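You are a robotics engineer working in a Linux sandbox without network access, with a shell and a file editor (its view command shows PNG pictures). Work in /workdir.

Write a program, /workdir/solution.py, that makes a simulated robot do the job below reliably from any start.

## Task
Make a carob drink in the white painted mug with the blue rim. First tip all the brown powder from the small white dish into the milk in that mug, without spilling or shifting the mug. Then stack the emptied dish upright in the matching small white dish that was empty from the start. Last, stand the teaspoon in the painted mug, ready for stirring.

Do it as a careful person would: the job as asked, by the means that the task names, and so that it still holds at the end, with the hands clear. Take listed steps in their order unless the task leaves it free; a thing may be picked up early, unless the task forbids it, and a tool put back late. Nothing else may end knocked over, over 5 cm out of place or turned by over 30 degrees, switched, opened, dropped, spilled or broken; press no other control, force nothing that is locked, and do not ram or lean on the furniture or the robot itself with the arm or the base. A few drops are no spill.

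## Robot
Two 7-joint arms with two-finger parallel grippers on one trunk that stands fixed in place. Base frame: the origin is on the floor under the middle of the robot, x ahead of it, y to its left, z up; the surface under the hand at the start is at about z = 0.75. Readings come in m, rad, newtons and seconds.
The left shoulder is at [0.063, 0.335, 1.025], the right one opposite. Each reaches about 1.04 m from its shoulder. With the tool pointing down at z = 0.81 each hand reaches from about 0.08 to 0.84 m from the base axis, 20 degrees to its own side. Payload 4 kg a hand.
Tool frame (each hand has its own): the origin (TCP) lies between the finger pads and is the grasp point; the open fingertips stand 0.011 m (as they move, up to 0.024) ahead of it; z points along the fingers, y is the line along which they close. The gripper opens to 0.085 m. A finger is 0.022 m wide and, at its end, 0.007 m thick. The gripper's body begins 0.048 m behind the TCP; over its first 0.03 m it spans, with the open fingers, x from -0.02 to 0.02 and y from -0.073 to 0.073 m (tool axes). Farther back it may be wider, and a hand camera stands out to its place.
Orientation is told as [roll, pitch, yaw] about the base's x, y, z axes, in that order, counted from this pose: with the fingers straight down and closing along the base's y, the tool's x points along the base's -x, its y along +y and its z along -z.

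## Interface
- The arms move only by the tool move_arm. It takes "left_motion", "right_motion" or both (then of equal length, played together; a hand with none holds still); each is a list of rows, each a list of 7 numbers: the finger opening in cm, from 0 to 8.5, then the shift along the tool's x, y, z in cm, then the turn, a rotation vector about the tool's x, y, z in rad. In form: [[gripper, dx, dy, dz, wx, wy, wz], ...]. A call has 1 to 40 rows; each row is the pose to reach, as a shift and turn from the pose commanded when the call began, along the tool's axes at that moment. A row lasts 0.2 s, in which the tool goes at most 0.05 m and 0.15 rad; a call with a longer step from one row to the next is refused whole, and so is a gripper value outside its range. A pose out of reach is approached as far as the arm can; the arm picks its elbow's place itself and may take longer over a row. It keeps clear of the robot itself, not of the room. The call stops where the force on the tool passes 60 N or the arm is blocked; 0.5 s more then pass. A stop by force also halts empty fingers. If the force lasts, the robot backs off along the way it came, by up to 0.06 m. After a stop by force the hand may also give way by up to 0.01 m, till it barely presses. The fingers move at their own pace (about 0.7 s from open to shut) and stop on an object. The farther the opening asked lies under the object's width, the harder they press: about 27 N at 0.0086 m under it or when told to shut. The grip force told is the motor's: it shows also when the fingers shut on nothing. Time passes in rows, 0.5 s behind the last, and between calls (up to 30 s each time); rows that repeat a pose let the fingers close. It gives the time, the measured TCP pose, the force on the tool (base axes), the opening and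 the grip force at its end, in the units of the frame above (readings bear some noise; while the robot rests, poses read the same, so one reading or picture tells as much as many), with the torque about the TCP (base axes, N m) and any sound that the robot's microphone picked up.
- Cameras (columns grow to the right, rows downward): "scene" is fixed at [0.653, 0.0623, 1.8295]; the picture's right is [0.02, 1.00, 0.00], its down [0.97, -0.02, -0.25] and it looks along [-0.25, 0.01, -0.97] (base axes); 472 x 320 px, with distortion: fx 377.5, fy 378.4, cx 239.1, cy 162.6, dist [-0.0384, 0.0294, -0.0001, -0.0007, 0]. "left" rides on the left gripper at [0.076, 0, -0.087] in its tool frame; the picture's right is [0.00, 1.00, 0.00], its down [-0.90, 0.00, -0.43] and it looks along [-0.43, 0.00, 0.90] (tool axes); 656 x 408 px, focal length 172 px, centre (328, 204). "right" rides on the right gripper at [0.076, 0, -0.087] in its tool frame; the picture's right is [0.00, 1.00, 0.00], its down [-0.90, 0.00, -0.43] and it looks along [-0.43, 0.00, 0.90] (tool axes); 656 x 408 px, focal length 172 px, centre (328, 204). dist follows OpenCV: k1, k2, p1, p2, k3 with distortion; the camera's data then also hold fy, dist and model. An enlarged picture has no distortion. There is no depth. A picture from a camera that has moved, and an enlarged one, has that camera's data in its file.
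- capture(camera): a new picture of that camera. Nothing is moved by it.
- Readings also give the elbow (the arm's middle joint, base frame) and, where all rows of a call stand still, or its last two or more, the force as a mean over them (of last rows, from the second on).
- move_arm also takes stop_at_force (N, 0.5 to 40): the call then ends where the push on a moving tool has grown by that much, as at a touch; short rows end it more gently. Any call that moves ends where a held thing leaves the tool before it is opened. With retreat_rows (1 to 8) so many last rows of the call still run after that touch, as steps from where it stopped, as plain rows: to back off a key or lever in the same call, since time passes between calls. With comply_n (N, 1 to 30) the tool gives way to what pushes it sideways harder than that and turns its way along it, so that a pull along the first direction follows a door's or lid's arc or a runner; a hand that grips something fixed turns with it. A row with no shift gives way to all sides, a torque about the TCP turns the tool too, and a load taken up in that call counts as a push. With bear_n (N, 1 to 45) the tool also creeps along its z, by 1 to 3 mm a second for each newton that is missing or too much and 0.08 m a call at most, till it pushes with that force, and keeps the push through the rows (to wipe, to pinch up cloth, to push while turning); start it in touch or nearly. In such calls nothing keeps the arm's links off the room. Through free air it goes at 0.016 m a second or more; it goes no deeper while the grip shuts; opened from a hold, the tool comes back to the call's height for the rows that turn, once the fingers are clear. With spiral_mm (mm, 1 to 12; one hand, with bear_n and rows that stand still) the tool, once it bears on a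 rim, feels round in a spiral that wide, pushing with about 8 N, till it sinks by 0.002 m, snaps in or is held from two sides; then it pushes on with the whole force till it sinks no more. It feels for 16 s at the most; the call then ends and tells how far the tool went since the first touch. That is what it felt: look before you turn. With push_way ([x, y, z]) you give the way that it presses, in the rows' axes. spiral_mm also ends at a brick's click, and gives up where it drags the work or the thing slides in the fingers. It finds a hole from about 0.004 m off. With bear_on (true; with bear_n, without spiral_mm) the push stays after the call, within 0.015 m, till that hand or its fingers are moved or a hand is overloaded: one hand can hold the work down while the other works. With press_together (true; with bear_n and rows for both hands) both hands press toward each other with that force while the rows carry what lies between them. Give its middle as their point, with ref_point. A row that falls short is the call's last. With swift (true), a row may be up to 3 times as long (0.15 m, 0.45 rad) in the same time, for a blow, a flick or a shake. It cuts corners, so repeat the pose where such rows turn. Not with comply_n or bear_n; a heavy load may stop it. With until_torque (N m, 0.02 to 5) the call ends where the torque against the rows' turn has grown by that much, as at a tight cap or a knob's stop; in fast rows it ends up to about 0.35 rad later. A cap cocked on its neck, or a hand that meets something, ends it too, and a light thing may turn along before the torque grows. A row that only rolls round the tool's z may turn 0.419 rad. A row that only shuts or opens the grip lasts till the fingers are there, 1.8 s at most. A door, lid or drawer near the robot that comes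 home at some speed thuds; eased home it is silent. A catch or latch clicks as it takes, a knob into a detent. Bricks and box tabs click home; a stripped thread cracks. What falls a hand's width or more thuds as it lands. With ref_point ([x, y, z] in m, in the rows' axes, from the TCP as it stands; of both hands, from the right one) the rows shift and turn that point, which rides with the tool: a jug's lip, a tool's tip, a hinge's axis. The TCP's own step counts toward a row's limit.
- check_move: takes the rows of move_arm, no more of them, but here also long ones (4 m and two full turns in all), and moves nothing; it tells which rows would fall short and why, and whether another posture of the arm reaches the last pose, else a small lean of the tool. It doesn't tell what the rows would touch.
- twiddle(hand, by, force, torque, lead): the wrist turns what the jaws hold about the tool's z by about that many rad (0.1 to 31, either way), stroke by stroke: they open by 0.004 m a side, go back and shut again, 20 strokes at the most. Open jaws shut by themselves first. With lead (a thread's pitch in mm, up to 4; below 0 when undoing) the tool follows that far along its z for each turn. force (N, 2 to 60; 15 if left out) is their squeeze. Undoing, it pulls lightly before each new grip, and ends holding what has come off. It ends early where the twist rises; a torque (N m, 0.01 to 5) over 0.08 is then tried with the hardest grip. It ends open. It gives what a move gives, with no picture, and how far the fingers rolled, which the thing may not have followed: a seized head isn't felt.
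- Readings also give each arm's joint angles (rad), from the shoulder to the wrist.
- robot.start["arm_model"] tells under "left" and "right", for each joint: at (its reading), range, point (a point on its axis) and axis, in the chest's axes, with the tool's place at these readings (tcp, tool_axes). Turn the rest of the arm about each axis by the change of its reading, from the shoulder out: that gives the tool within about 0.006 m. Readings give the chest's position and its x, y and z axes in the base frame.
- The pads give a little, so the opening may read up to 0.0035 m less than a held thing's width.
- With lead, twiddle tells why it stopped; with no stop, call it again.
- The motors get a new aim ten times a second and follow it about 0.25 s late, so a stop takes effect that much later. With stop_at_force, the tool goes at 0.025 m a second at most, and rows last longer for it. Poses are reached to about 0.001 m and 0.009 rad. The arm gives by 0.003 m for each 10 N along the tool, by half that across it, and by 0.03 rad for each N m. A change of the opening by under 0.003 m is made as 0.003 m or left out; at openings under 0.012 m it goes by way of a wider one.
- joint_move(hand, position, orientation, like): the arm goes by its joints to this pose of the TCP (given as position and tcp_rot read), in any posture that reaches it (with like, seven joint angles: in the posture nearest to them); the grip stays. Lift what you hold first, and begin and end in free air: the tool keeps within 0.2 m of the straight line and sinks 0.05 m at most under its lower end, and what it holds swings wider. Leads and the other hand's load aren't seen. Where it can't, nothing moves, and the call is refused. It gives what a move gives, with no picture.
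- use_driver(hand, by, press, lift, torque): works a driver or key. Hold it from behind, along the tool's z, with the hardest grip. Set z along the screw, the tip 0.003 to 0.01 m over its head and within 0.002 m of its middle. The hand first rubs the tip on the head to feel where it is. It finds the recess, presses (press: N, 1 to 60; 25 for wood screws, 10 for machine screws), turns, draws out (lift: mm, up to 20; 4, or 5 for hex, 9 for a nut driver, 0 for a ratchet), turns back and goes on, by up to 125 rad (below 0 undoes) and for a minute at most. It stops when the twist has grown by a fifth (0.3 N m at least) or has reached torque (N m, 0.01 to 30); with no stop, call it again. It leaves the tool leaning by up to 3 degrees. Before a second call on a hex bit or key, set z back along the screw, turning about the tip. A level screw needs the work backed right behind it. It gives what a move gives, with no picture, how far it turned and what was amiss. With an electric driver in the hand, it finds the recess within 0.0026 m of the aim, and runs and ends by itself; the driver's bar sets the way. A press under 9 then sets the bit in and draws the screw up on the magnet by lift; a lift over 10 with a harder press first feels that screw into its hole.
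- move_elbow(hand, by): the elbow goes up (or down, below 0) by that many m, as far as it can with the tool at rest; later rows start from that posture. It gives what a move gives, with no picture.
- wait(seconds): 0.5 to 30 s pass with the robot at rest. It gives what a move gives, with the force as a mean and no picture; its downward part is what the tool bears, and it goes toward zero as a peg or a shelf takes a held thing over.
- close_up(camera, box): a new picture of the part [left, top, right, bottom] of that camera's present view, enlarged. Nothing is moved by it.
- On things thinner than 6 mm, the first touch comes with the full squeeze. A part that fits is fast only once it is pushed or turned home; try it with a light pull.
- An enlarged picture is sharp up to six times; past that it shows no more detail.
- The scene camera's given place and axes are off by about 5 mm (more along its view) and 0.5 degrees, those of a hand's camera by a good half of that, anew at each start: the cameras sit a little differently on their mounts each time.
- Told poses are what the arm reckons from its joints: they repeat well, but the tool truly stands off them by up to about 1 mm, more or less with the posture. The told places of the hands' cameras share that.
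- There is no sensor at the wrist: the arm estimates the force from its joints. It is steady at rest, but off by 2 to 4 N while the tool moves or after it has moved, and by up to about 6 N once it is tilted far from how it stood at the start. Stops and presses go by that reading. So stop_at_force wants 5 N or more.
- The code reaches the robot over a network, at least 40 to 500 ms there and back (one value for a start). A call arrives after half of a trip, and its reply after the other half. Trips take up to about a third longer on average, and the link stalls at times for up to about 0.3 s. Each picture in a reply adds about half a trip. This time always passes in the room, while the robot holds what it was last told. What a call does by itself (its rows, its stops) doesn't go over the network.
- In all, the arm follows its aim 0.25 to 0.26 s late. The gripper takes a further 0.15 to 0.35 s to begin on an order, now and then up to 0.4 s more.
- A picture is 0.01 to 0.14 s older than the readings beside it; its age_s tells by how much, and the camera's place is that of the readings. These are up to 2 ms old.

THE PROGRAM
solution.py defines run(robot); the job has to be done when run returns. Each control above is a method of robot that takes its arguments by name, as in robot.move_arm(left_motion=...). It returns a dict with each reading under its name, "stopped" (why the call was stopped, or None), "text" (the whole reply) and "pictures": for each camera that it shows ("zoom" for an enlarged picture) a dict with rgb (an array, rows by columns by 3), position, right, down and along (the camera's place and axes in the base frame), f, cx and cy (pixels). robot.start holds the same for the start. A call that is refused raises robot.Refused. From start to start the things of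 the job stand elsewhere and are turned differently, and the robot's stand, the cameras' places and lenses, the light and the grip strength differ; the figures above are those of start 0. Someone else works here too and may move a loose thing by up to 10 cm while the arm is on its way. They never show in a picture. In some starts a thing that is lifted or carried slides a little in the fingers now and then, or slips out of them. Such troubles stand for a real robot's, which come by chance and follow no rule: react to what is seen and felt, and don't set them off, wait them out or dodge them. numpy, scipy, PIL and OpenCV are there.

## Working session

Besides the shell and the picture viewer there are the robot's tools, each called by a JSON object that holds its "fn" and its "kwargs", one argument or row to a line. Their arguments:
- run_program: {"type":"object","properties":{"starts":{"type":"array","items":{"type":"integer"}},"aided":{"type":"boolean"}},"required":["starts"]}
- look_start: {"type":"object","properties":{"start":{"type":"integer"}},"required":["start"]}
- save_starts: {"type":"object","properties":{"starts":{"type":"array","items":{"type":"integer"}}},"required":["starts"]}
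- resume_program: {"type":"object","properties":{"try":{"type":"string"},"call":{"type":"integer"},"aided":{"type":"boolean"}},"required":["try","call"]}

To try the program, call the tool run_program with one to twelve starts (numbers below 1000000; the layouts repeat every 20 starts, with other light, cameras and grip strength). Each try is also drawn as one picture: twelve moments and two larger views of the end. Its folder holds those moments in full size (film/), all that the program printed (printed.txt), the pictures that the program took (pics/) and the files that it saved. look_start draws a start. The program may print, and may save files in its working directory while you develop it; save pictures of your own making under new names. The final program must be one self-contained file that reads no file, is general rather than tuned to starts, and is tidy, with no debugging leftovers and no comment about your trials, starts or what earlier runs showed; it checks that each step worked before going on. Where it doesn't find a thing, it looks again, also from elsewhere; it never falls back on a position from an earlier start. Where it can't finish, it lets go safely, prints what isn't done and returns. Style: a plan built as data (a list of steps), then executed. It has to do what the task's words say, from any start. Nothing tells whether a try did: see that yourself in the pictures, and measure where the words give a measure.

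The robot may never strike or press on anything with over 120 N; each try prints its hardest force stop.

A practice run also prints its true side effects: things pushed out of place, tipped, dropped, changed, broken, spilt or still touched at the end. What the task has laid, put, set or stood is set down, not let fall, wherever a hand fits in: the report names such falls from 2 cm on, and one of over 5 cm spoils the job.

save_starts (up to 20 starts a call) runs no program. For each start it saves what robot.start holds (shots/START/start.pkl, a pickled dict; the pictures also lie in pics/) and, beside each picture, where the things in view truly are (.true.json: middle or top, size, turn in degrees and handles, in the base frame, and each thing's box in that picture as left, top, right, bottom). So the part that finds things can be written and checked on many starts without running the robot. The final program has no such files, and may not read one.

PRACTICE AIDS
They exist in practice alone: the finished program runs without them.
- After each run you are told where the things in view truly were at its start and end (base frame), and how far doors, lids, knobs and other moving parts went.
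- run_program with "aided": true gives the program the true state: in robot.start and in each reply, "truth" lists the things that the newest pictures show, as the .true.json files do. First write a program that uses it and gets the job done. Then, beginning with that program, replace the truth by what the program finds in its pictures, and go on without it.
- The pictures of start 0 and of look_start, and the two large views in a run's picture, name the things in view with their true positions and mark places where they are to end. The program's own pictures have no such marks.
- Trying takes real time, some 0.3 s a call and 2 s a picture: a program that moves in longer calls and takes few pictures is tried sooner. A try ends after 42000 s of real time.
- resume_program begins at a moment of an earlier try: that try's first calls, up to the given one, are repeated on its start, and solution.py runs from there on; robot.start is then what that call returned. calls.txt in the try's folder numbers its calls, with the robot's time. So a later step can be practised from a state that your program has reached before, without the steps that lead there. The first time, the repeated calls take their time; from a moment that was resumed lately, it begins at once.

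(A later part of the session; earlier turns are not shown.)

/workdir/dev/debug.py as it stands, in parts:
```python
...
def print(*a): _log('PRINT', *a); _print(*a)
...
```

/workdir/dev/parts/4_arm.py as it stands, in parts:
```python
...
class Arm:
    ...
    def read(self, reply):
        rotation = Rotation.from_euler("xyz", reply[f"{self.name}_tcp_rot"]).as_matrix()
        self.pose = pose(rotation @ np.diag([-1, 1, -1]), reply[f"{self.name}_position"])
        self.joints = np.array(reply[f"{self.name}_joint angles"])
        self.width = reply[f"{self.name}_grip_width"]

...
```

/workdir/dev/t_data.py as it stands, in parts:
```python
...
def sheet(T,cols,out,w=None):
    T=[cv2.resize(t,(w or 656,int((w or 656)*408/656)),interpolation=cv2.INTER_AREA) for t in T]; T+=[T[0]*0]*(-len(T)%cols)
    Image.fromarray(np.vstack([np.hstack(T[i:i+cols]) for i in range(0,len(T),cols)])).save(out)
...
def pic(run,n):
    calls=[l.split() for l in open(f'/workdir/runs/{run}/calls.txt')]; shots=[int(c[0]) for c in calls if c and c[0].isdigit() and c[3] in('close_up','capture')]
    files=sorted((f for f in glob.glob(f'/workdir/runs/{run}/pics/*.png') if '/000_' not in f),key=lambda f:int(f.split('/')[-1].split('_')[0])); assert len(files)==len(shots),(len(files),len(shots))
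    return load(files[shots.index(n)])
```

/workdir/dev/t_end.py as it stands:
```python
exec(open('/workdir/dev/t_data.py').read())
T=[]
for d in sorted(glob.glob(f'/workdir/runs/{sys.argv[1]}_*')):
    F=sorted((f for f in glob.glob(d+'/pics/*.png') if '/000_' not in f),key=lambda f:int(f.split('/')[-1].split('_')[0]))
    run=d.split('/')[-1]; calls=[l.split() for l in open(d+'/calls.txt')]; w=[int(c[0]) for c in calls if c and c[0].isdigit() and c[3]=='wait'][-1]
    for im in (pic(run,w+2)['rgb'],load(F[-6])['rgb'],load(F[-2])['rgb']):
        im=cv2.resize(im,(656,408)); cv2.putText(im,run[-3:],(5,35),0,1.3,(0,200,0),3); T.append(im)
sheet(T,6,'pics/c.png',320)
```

View /workdir/pics/c.png

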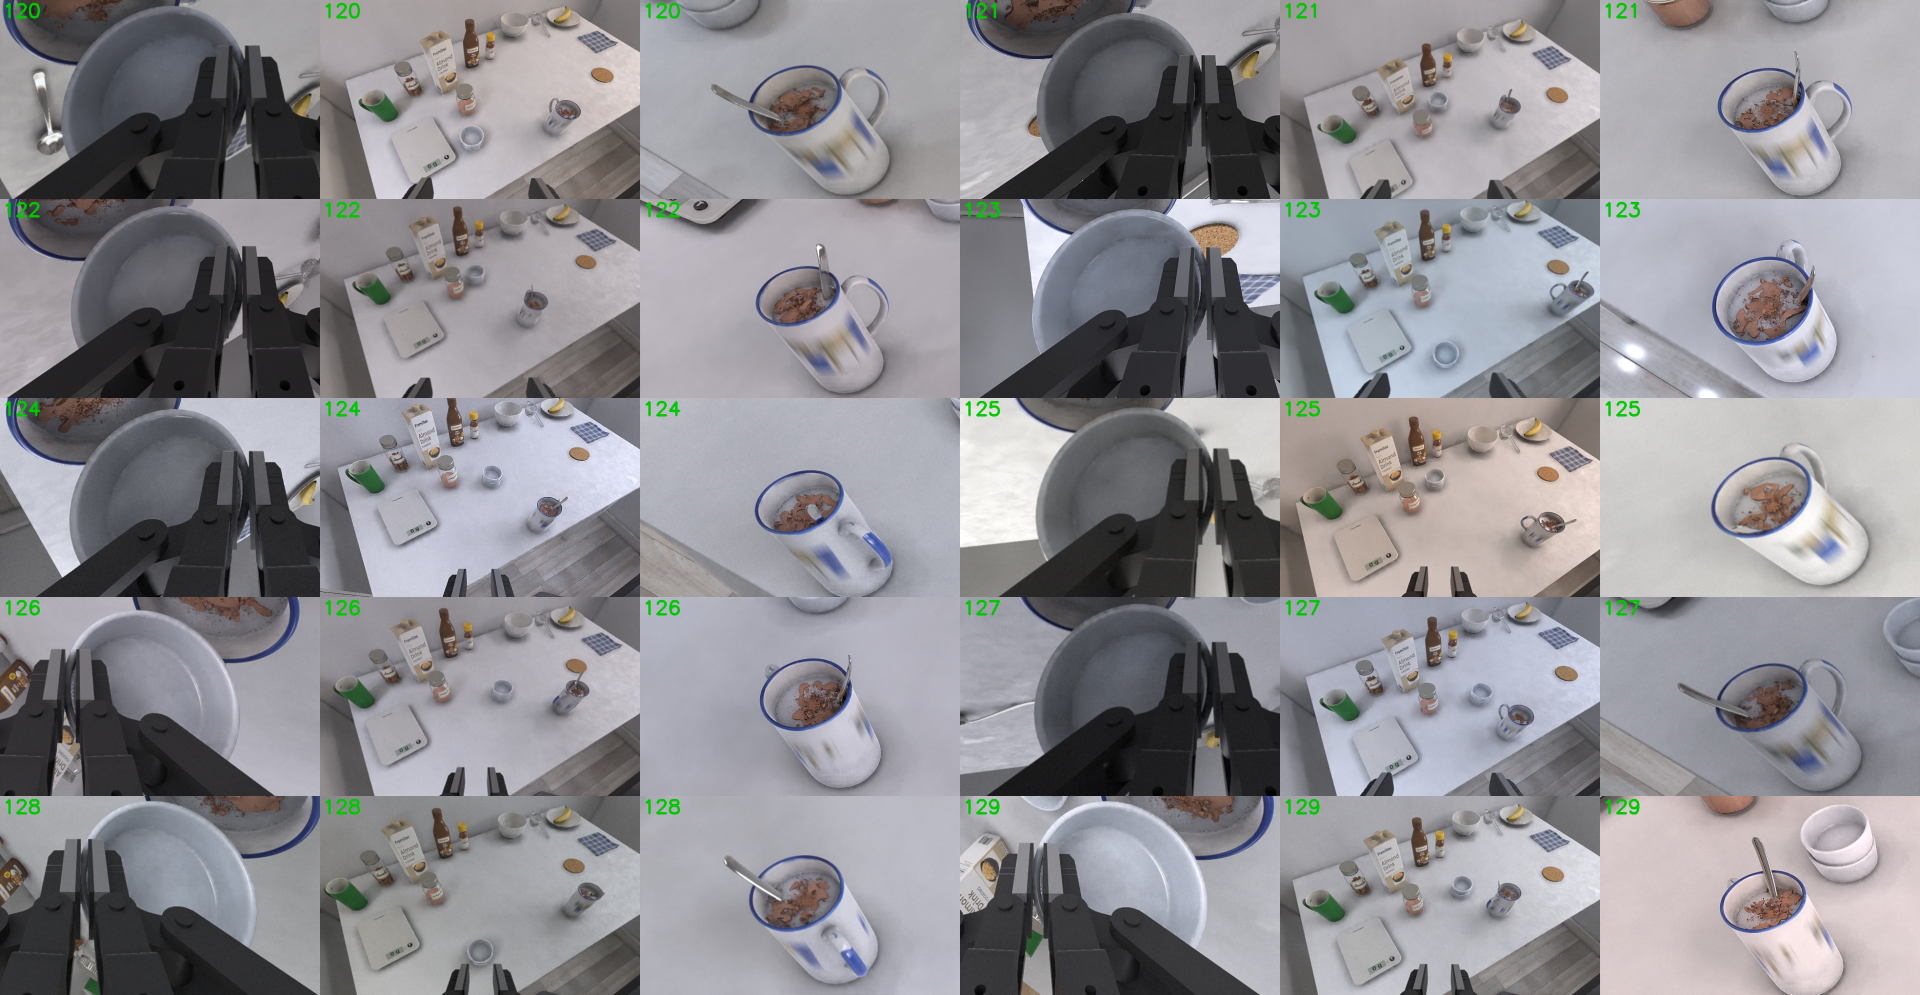

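```bash
cd /workdir; cmp solution.py dev/final_v1.py
```

```text
(no output)
```

{"fn": "run_program", "kwargs": {
  "starts": [130,131,132,133,134,135,136,137,138,139]
}}

```text
start 130: the program ran to its end; ended at 315 s after 157 calls; force stops 0; side effects: none; picture: runs/039_start130/film.png
truly, at the start (base frame, m): small dish middle [0.58, -0.037, 0.763], turned 40.0 degrees; painted mug middle [0.748, -0.102, 0.801], turned 169.0 degrees; small dish middle [0.742, 0.165, 0.763], turned 26.0 degrees; teaspoon middle [0.795, -0.218, 0.757], turned 162.0 degrees
truly, at the end (base frame, m): small dish middle [0.747, 0.17, 0.785], turned 38.0 degrees; painted mug middle [0.748, -0.102, 0.801], turned 170.0 degrees; small dish middle [0.747, 0.169, 0.763], turned 32.0 degrees; teaspoon middle [0.778, -0.117, 0.82], turned 131.0 degrees
truly, parts that move: kitchen scale tare button slides from 0 (shut) to 2 (open) mm: -0 at the start, -0 to -0 on the way, -0 at the end; syrup bottle flip lid turns from 0 (shut) to 150 (open) degrees: -0 at the start, -0 to -0 on the way, -0 at the end
stack the emptied dish in the other one: it has not worked
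pick up the teaspoon: the teaspoon is no longer where it was

start 131: the program ran to its end; ended at 232 s after 93 calls; force stops 0; side effects: none; picture: runs/039_start131/film.png
truly, at the start (base frame, m): small dish middle [0.428, 0.089, 0.763], turned 152.0 degrees; painted mug middle [0.542, -0.057, 0.801], turned 164.0 degrees; small dish middle [0.784, 0.07, 0.763], turned -33.0 degrees; teaspoon middle [0.354, -0.12, 0.757], turned 37.0 degrees; lid middle [0.704, 0.225, 0.849], turned -75.0 degrees; kitchen scale tare button middle [0.541, 0.391, 0.769], slid to -0.0 (shut 0.0, open 0.002); carob jar middle [0.704, 0.225, 0.801], turned -75.0 degrees
truly, at the end (base frame, m): small dish middle [0.788, 0.064, 0.784], turned -83.0 degrees; painted mug middle [0.542, -0.057, 0.801], turned 164.0 degrees; small dish middle [0.788, 0.064, 0.763], turned -36.0 degrees; teaspoon middle [0.57, -0.074, 0.82], turned 134.0 degrees; kitchen scale tare button middle [0.541, 0.391, 0.769], slid to -0.0 (shut 0.0, open 0.002); coaster middle [0.564, -0.435, 0.753], turned -78.0 degrees; kitchen scale middle [0.624, 0.45, 0.759], turned -87.0 degrees
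truly, parts that move: kitchen scale tare button slides from 0 (shut) to 2 (open) mm: -0 at the start, -0 to -0 on the way, -0 at the end; syrup bottle flip lid turns from 0 (shut) to 150 (open) degrees: -0 at the start, -0 to -0 on the way, -0 at the end

start 132: the program ran to its end; ended at 233 s after 112 calls; force stops 0; side effects: none; picture: runs/039_start132/film.png
truly, at the start (base frame, m): small dish middle [0.663, -0.001, 0.763], turned 107.0 degrees; painted mug middle [0.515, -0.174, 0.801], turned -158.0 degrees; small dish middle [0.597, 0.308, 0.763], turned 93.0 degrees; teaspoon middle [0.693, -0.299, 0.757], turned -180.0 degrees; lid middle [0.73, 0.275, 0.849], turned -75.0 degrees
truly, at the end (base frame, m): small dish middle [0.589, 0.306, 0.783], turned 69.0 degrees; painted mug middle [0.515, -0.174, 0.801], turned -158.0 degrees; small dish middle [0.589, 0.306, 0.763], turned 92.0 degrees; teaspoon middle [0.533, -0.149, 0.821], turned -87.0 degrees; kitchen scale tare button middle [0.567, 0.441, 0.769], slid to -0.0 (shut 0.0, open 0.002); coaster middle [0.59, -0.385, 0.753], turned -78.0 degrees; kitchen scale middle [0.65, 0.5, 0.759], turned -87.0 degrees
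truly, parts that move: kitchen scale tare button slides from 0 (shut) to 2 (open) mm: -0 at the start, -0 to -0 on the way, -0 at the end; syrup bottle flip lid turns from 0 (shut) to 150 (open) degrees: -0 at the start, -0 to -0 on the way, -0 at the end
stand the teaspoon in the mug: the teaspoon slipped out of the fingers

start 133: the program ran to its end; ended at 218 s after 93 calls; force stops 0; side effects: none; picture: runs/039_start133/film.png
truly, at the start (base frame, m): small dish middle [0.687, 0.103, 0.763], turned 51.0 degrees; painted mug middle [0.528, 0.117, 0.801], turned 66.0 degrees; small dish middle [0.816, 0.172, 0.763], turned -93.0 degrees; teaspoon middle [0.614, -0.25, 0.757], turned 106.0 degrees
truly, at the end (base frame, m): small dish middle [0.814, 0.17, 0.783], turned 42.0 degrees; painted mug middle [0.528, 0.117, 0.801], turned 66.0 degrees; small dish middle [0.814, 0.17, 0.763], turned -94.0 degrees; teaspoon middle [0.534, 0.091, 0.82], turned 147.0 degrees
truly, parts that move: kitchen scale tare button slides from 0 (shut) to 2 (open) mm: -0 at the start, -0 to -0 on the way, -0 at the end

start 134: the program ran to its end; ended at 238 s after 105 calls; force stops 0; side effects: none; picture: runs/039_start134/film.png
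truly, at the start (base frame, m): small dish middle [0.583, 0.188, 0.763], turned 178.0 degrees; painted mug middle [0.548, -0.023, 0.801], turned 106.0 degrees; small dish middle [0.709, 0.325, 0.763], turned 22.0 degrees; teaspoon middle [0.566, -0.384, 0.757], turned 153.0 degrees
truly, at the end (base frame, m): small dish middle [0.706, 0.322, 0.783], turned -159.0 degrees; painted mug middle [0.548, -0.023, 0.801], turned 106.0 degrees; small dish middle [0.706, 0.322, 0.763], turned 21.0 degrees; teaspoon middle [0.554, -0.024, 0.82], turned -88.0 degrees
truly, parts that move: kitchen scale tare button slides from 0 (shut) to 2 (open) mm: -0 at the start, -0 to -0 on the way, -0 at the end
pick up the teaspoon: the teaspoon is no longer where it was

start 135: the program ran to its end; ended at 239 s after 101 calls; force stops 0; side effects: none; picture: runs/039_start135/film.png
truly, at the start (base frame, m): small dish middle [0.676, 0.425, 0.763], turned 0.0 degrees; painted mug middle [0.486, -0.01, 0.801], turned 174.0 degrees; small dish middle [0.935, 0.261, 0.763], turned 57.0 degrees; teaspoon middle [0.685, -0.111, 0.757], turned 37.0 degrees
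truly, at the end (base frame, m): small dish middle [0.938, 0.254, 0.785], turned 89.0 degrees; painted mug middle [0.486, -0.01, 0.801], turned 174.0 degrees; small dish middle [0.939, 0.254, 0.763], turned 58.0 degrees; teaspoon middle [0.517, -0.022, 0.82], turned 136.0 degrees
truly, parts that move: kitchen scale tare button slides from 0 (shut) to 2 (open) mm: -0 at the start, -0 to -0 on the way, -0 at the end; syrup bottle flip lid turns from 0 (shut) to 150 (open) degrees: -0 at the start, -0 to -0 on the way, -0 at the end

start 136: the program ran to its end; ended at 242 s after 105 calls; force stops 0; side effects: none; picture: runs/039_start136/film.png
truly, at the start (base frame, m): small dish middle [0.611, 0.133, 0.763], turned 94.0 degrees; painted mug middle [0.542, -0.008, 0.801], turned -132.0 degrees; small dish middle [0.53, 0.342, 0.763], turned -82.0 degrees; teaspoon middle [0.586, -0.146, 0.757], turned 147.0 degrees; coaster middle [0.59, -0.385, 0.753], turned -78.0 degrees
truly, at the end (base frame, m): small dish middle [0.524, 0.341, 0.784], turned 103.0 degrees; painted mug middle [0.542, -0.008, 0.801], turned -132.0 degrees; small dish middle [0.524, 0.342, 0.763], turned -82.0 degrees; teaspoon middle [0.568, -0.003, 0.82], turned 153.0 degrees; kitchen scale tare button middle [0.567, 0.44, 0.769], slid to -0.0 (shut 0.0, open 0.002); coaster middle [0.59, -0.385, 0.753], turned -78.0 degrees; kitchen scale middle [0.65, 0.5, 0.759], turned -87.0 degrees
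truly, parts that move: kitchen scale tare button slides from 0 (shut) to 2 (open) mm: -0 at the start, -0 to -0 on the way, -0 at the end
pick up the teaspoon: the teaspoon is no longer where it was

start 137: the program ran to its end; ended at 206 s after 97 calls; force stops 0; side effects: none; picture: runs/039_start137/film.png
truly, at the start (base frame, m): small dish middle [0.683, 0.243, 0.763], turned 73.0 degrees; painted mug middle [0.564, 0.144, 0.801], turned -98.0 degrees; small dish middle [0.697, 0.119, 0.763], turned -108.0 degrees; teaspoon middle [0.718, -0.276, 0.757], turned -145.0 degrees; kitchen scale tare button middle [0.644, 0.39, 0.769], slid to -0.0 (shut 0.0, open 0.002)
truly, at the end (base frame, m): small dish middle [0.692, 0.12, 0.785], turned 83.0 degrees; painted mug middle [0.564, 0.144, 0.801], turned -98.0 degrees; small dish middle [0.691, 0.119, 0.763], turned -110.0 degrees; teaspoon middle [0.562, 0.18, 0.821], turned -74.0 degrees; kitchen scale tare button middle [0.644, 0.39, 0.769], slid to -0.0 (shut 0.0, open 0.002)
truly, parts that move: kitchen scale tare button slides from 0 (shut) to 2 (open) mm: -0 at the start, -0 to -0 on the way, -0 at the end

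start 138: the program ran to its end; ended at 249 s after 107 calls; force stops 0; side effects: none; picture: runs/039_start138/film.png
truly, at the start (base frame, m): small dish middle [0.597, 0.036, 0.763], turned -167.0 degrees; painted mug middle [0.676, 0.181, 0.801], turned 105.0 degrees; small dish middle [0.811, 0.202, 0.763], turned 56.0 degrees; teaspoon middle [0.601, -0.159, 0.757], turned -164.0 degrees; lid middle [0.697, 0.325, 0.849], turned -75.0 degrees
truly, at the end (base frame, m): small dish middle [0.806, 0.206, 0.784], turned 174.0 degrees; painted mug middle [0.676, 0.181, 0.801], turned 105.0 degrees; small dish middle [0.806, 0.206, 0.763], turned 58.0 degrees; teaspoon middle [0.694, 0.158, 0.819], turned 169.0 degrees; kitchen scale tare button middle [0.534, 0.49, 0.769], slid to -0.0 (shut 0.0, open 0.002); coaster middle [0.557, -0.335, 0.753], turned -78.0 degrees; lid middle [0.697, 0.325, 0.849], turned -75.0 degrees; kitchen scale middle [0.617, 0.55, 0.759], turned -87.0 degrees
truly, parts that move: kitchen scale tare button slides from 0 (shut) to 2 (open) mm: -0 at the start, -0 to -0 on the way, -0 at the end; syrup bottle flip lid turns from 0 (shut) to 150 (open) degrees: -0 at the start, -0 to -0 on the way, -0 at the end

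start 139: the program ran to its end; ended at 205 s after 97 calls; force stops 0; side effects: none; picture: runs/039_start139/film.png
truly, at the start (base frame, m): small dish middle [0.528, 0.349, 0.763], turned 172.0 degrees; painted mug middle [0.66, -0.003, 0.801], turned 125.0 degrees; small dish middle [0.677, 0.141, 0.763], turned -151.0 degrees; teaspoon middle [0.452, -0.39, 0.757], turned -122.0 degrees; lid middle [0.702, 0.275, 0.849], turned -75.0 degrees
truly, at the end (base frame, m): small dish middle [0.675, 0.138, 0.783], turned -172.0 degrees; painted mug middle [0.66, -0.003, 0.801], turned 125.0 degrees; small dish middle [0.675, 0.138, 0.763], turned -149.0 degrees; teaspoon middle [0.669, -0.002, 0.82], turned -91.0 degrees; kitchen scale tare button middle [0.539, 0.44, 0.769], slid to -0.0 (shut 0.0, open 0.002); coaster middle [0.562, -0.385, 0.753], turned -78.0 degrees; kitchen scale middle [0.622, 0.5, 0.759], turned -87.0 degrees; lid middle [0.702, 0.275, 0.849], turned -75.0 degrees
truly, parts that move: kitchen scale tare button slides from 0 (shut) to 2 (open) mm: -0 at the start, -0 to -0 on the way, -0 at the end; syrup bottle flip lid turns from 0 (shut) to 150 (open) degrees: -0 at the start, -0 to -0 on the way, -0 at the end
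```

```bash
cd /workdir; python3 dev/t_end.py 039; cmp solution.py dev/final_v1.py && echo same
```

```text
same
```

View /workdir/pics/c.png

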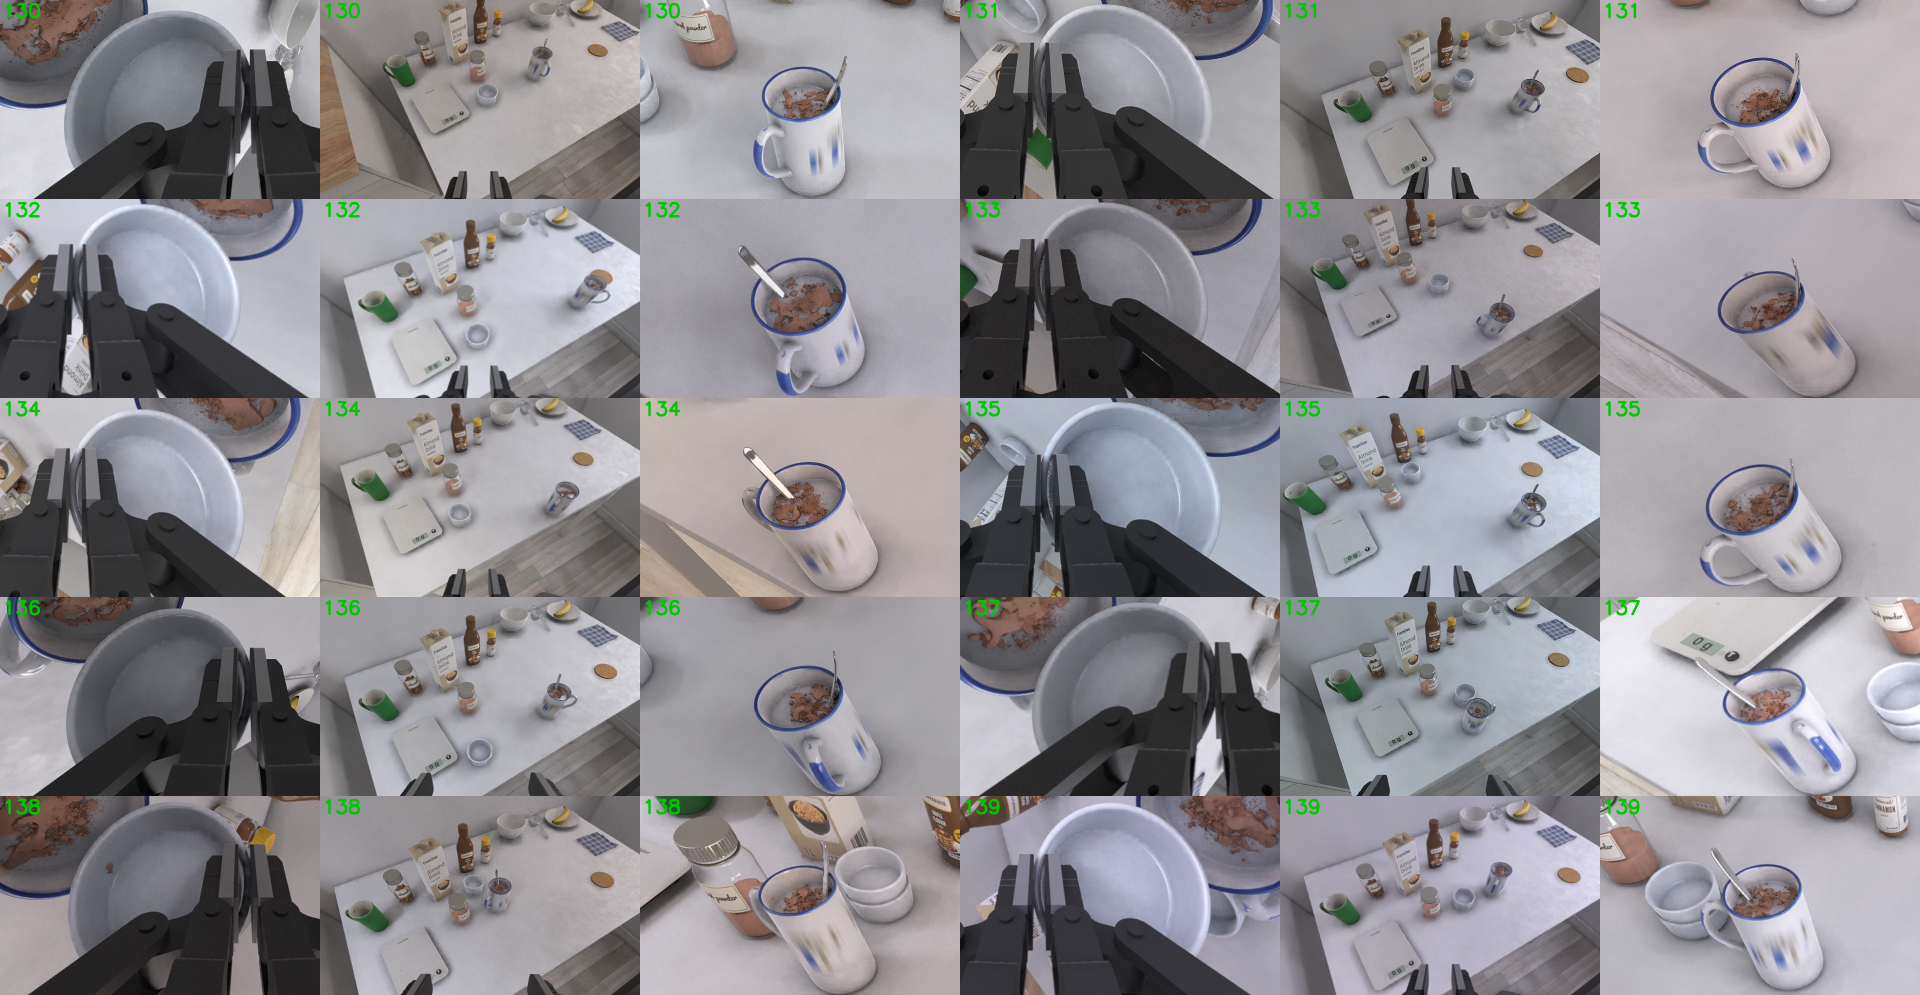

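```bash
cd /workdir; cat > /tmp/f.py <<'EOF'
exec(open('/workdir/dev/t_data.py').read())
run='039_start138'; calls=[l.split() for l in open(f'runs/{run}/calls.txt')]; C=[(int(c[0]),c[3]) for c in calls if c and c[0].isdigit()]
W=[n for n,k in C if k=='wait']; P=[n for n,k in C if k in('close_up','capture')]; print(W,[n for n in P if n>W[-1]])
later=[n for n in P if n>W[-1]]
sheet([pic(run,n)['rgb'] for n in (33 if 33 in P else P[-30],W[0]+2,W[-1]+2,later[10],later[11],P[-1])],3,'pics/c.png',600)
EOF
python3 /tmp/f.py
```

```text
[40, 44, 48, 52] [54, 57, 58, 61, 63, 64, 65, 73, 74, 75, 76, 77, 80, 82, 91, 92, 102, 103, 104, 105, 106, 107]
```

View /workdir/pics/c.png

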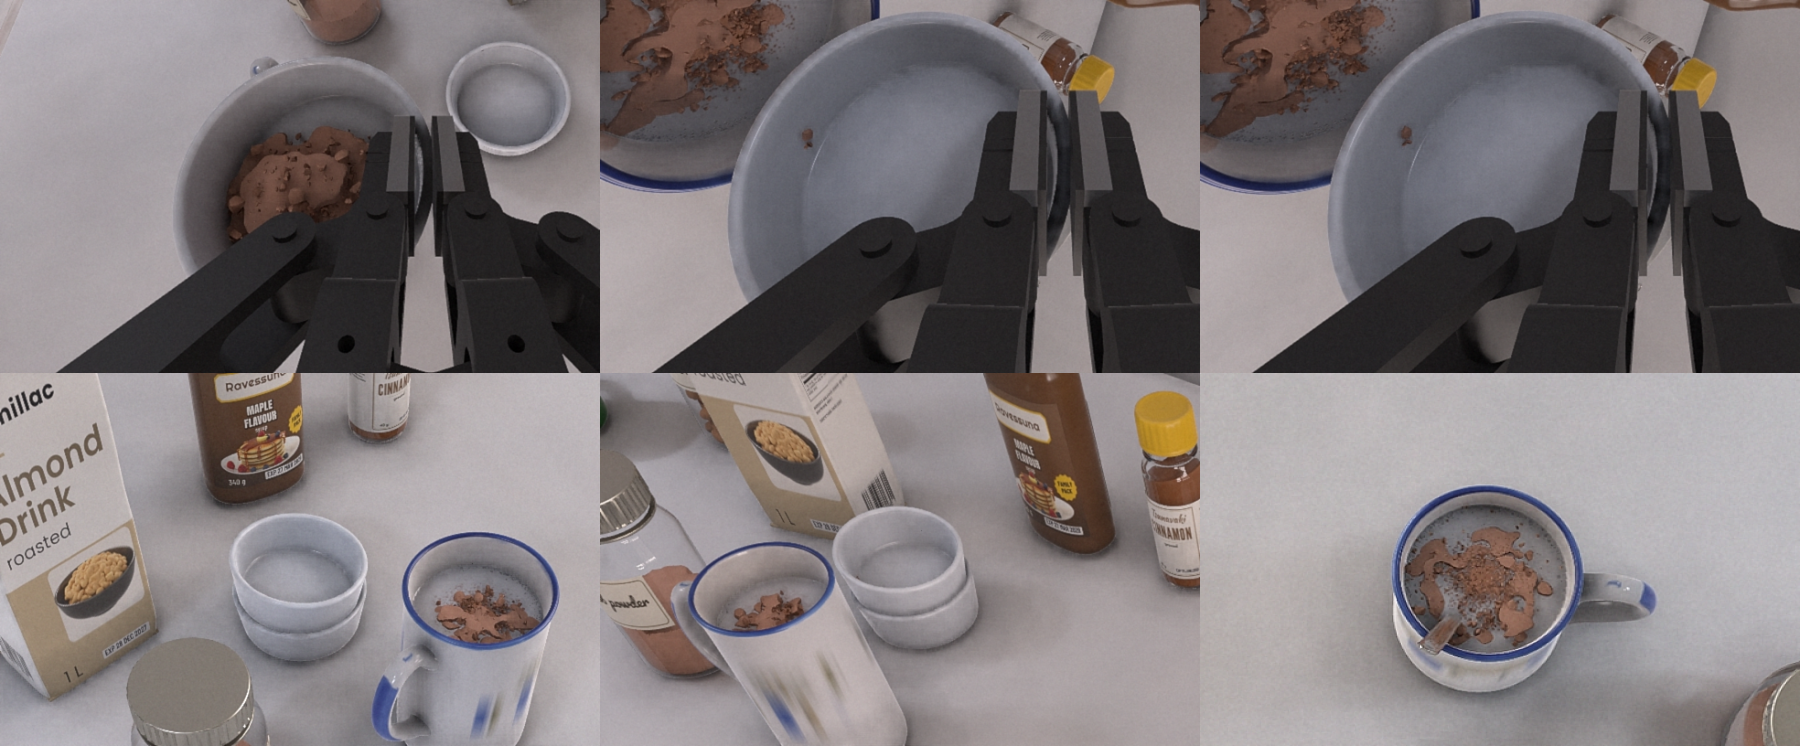

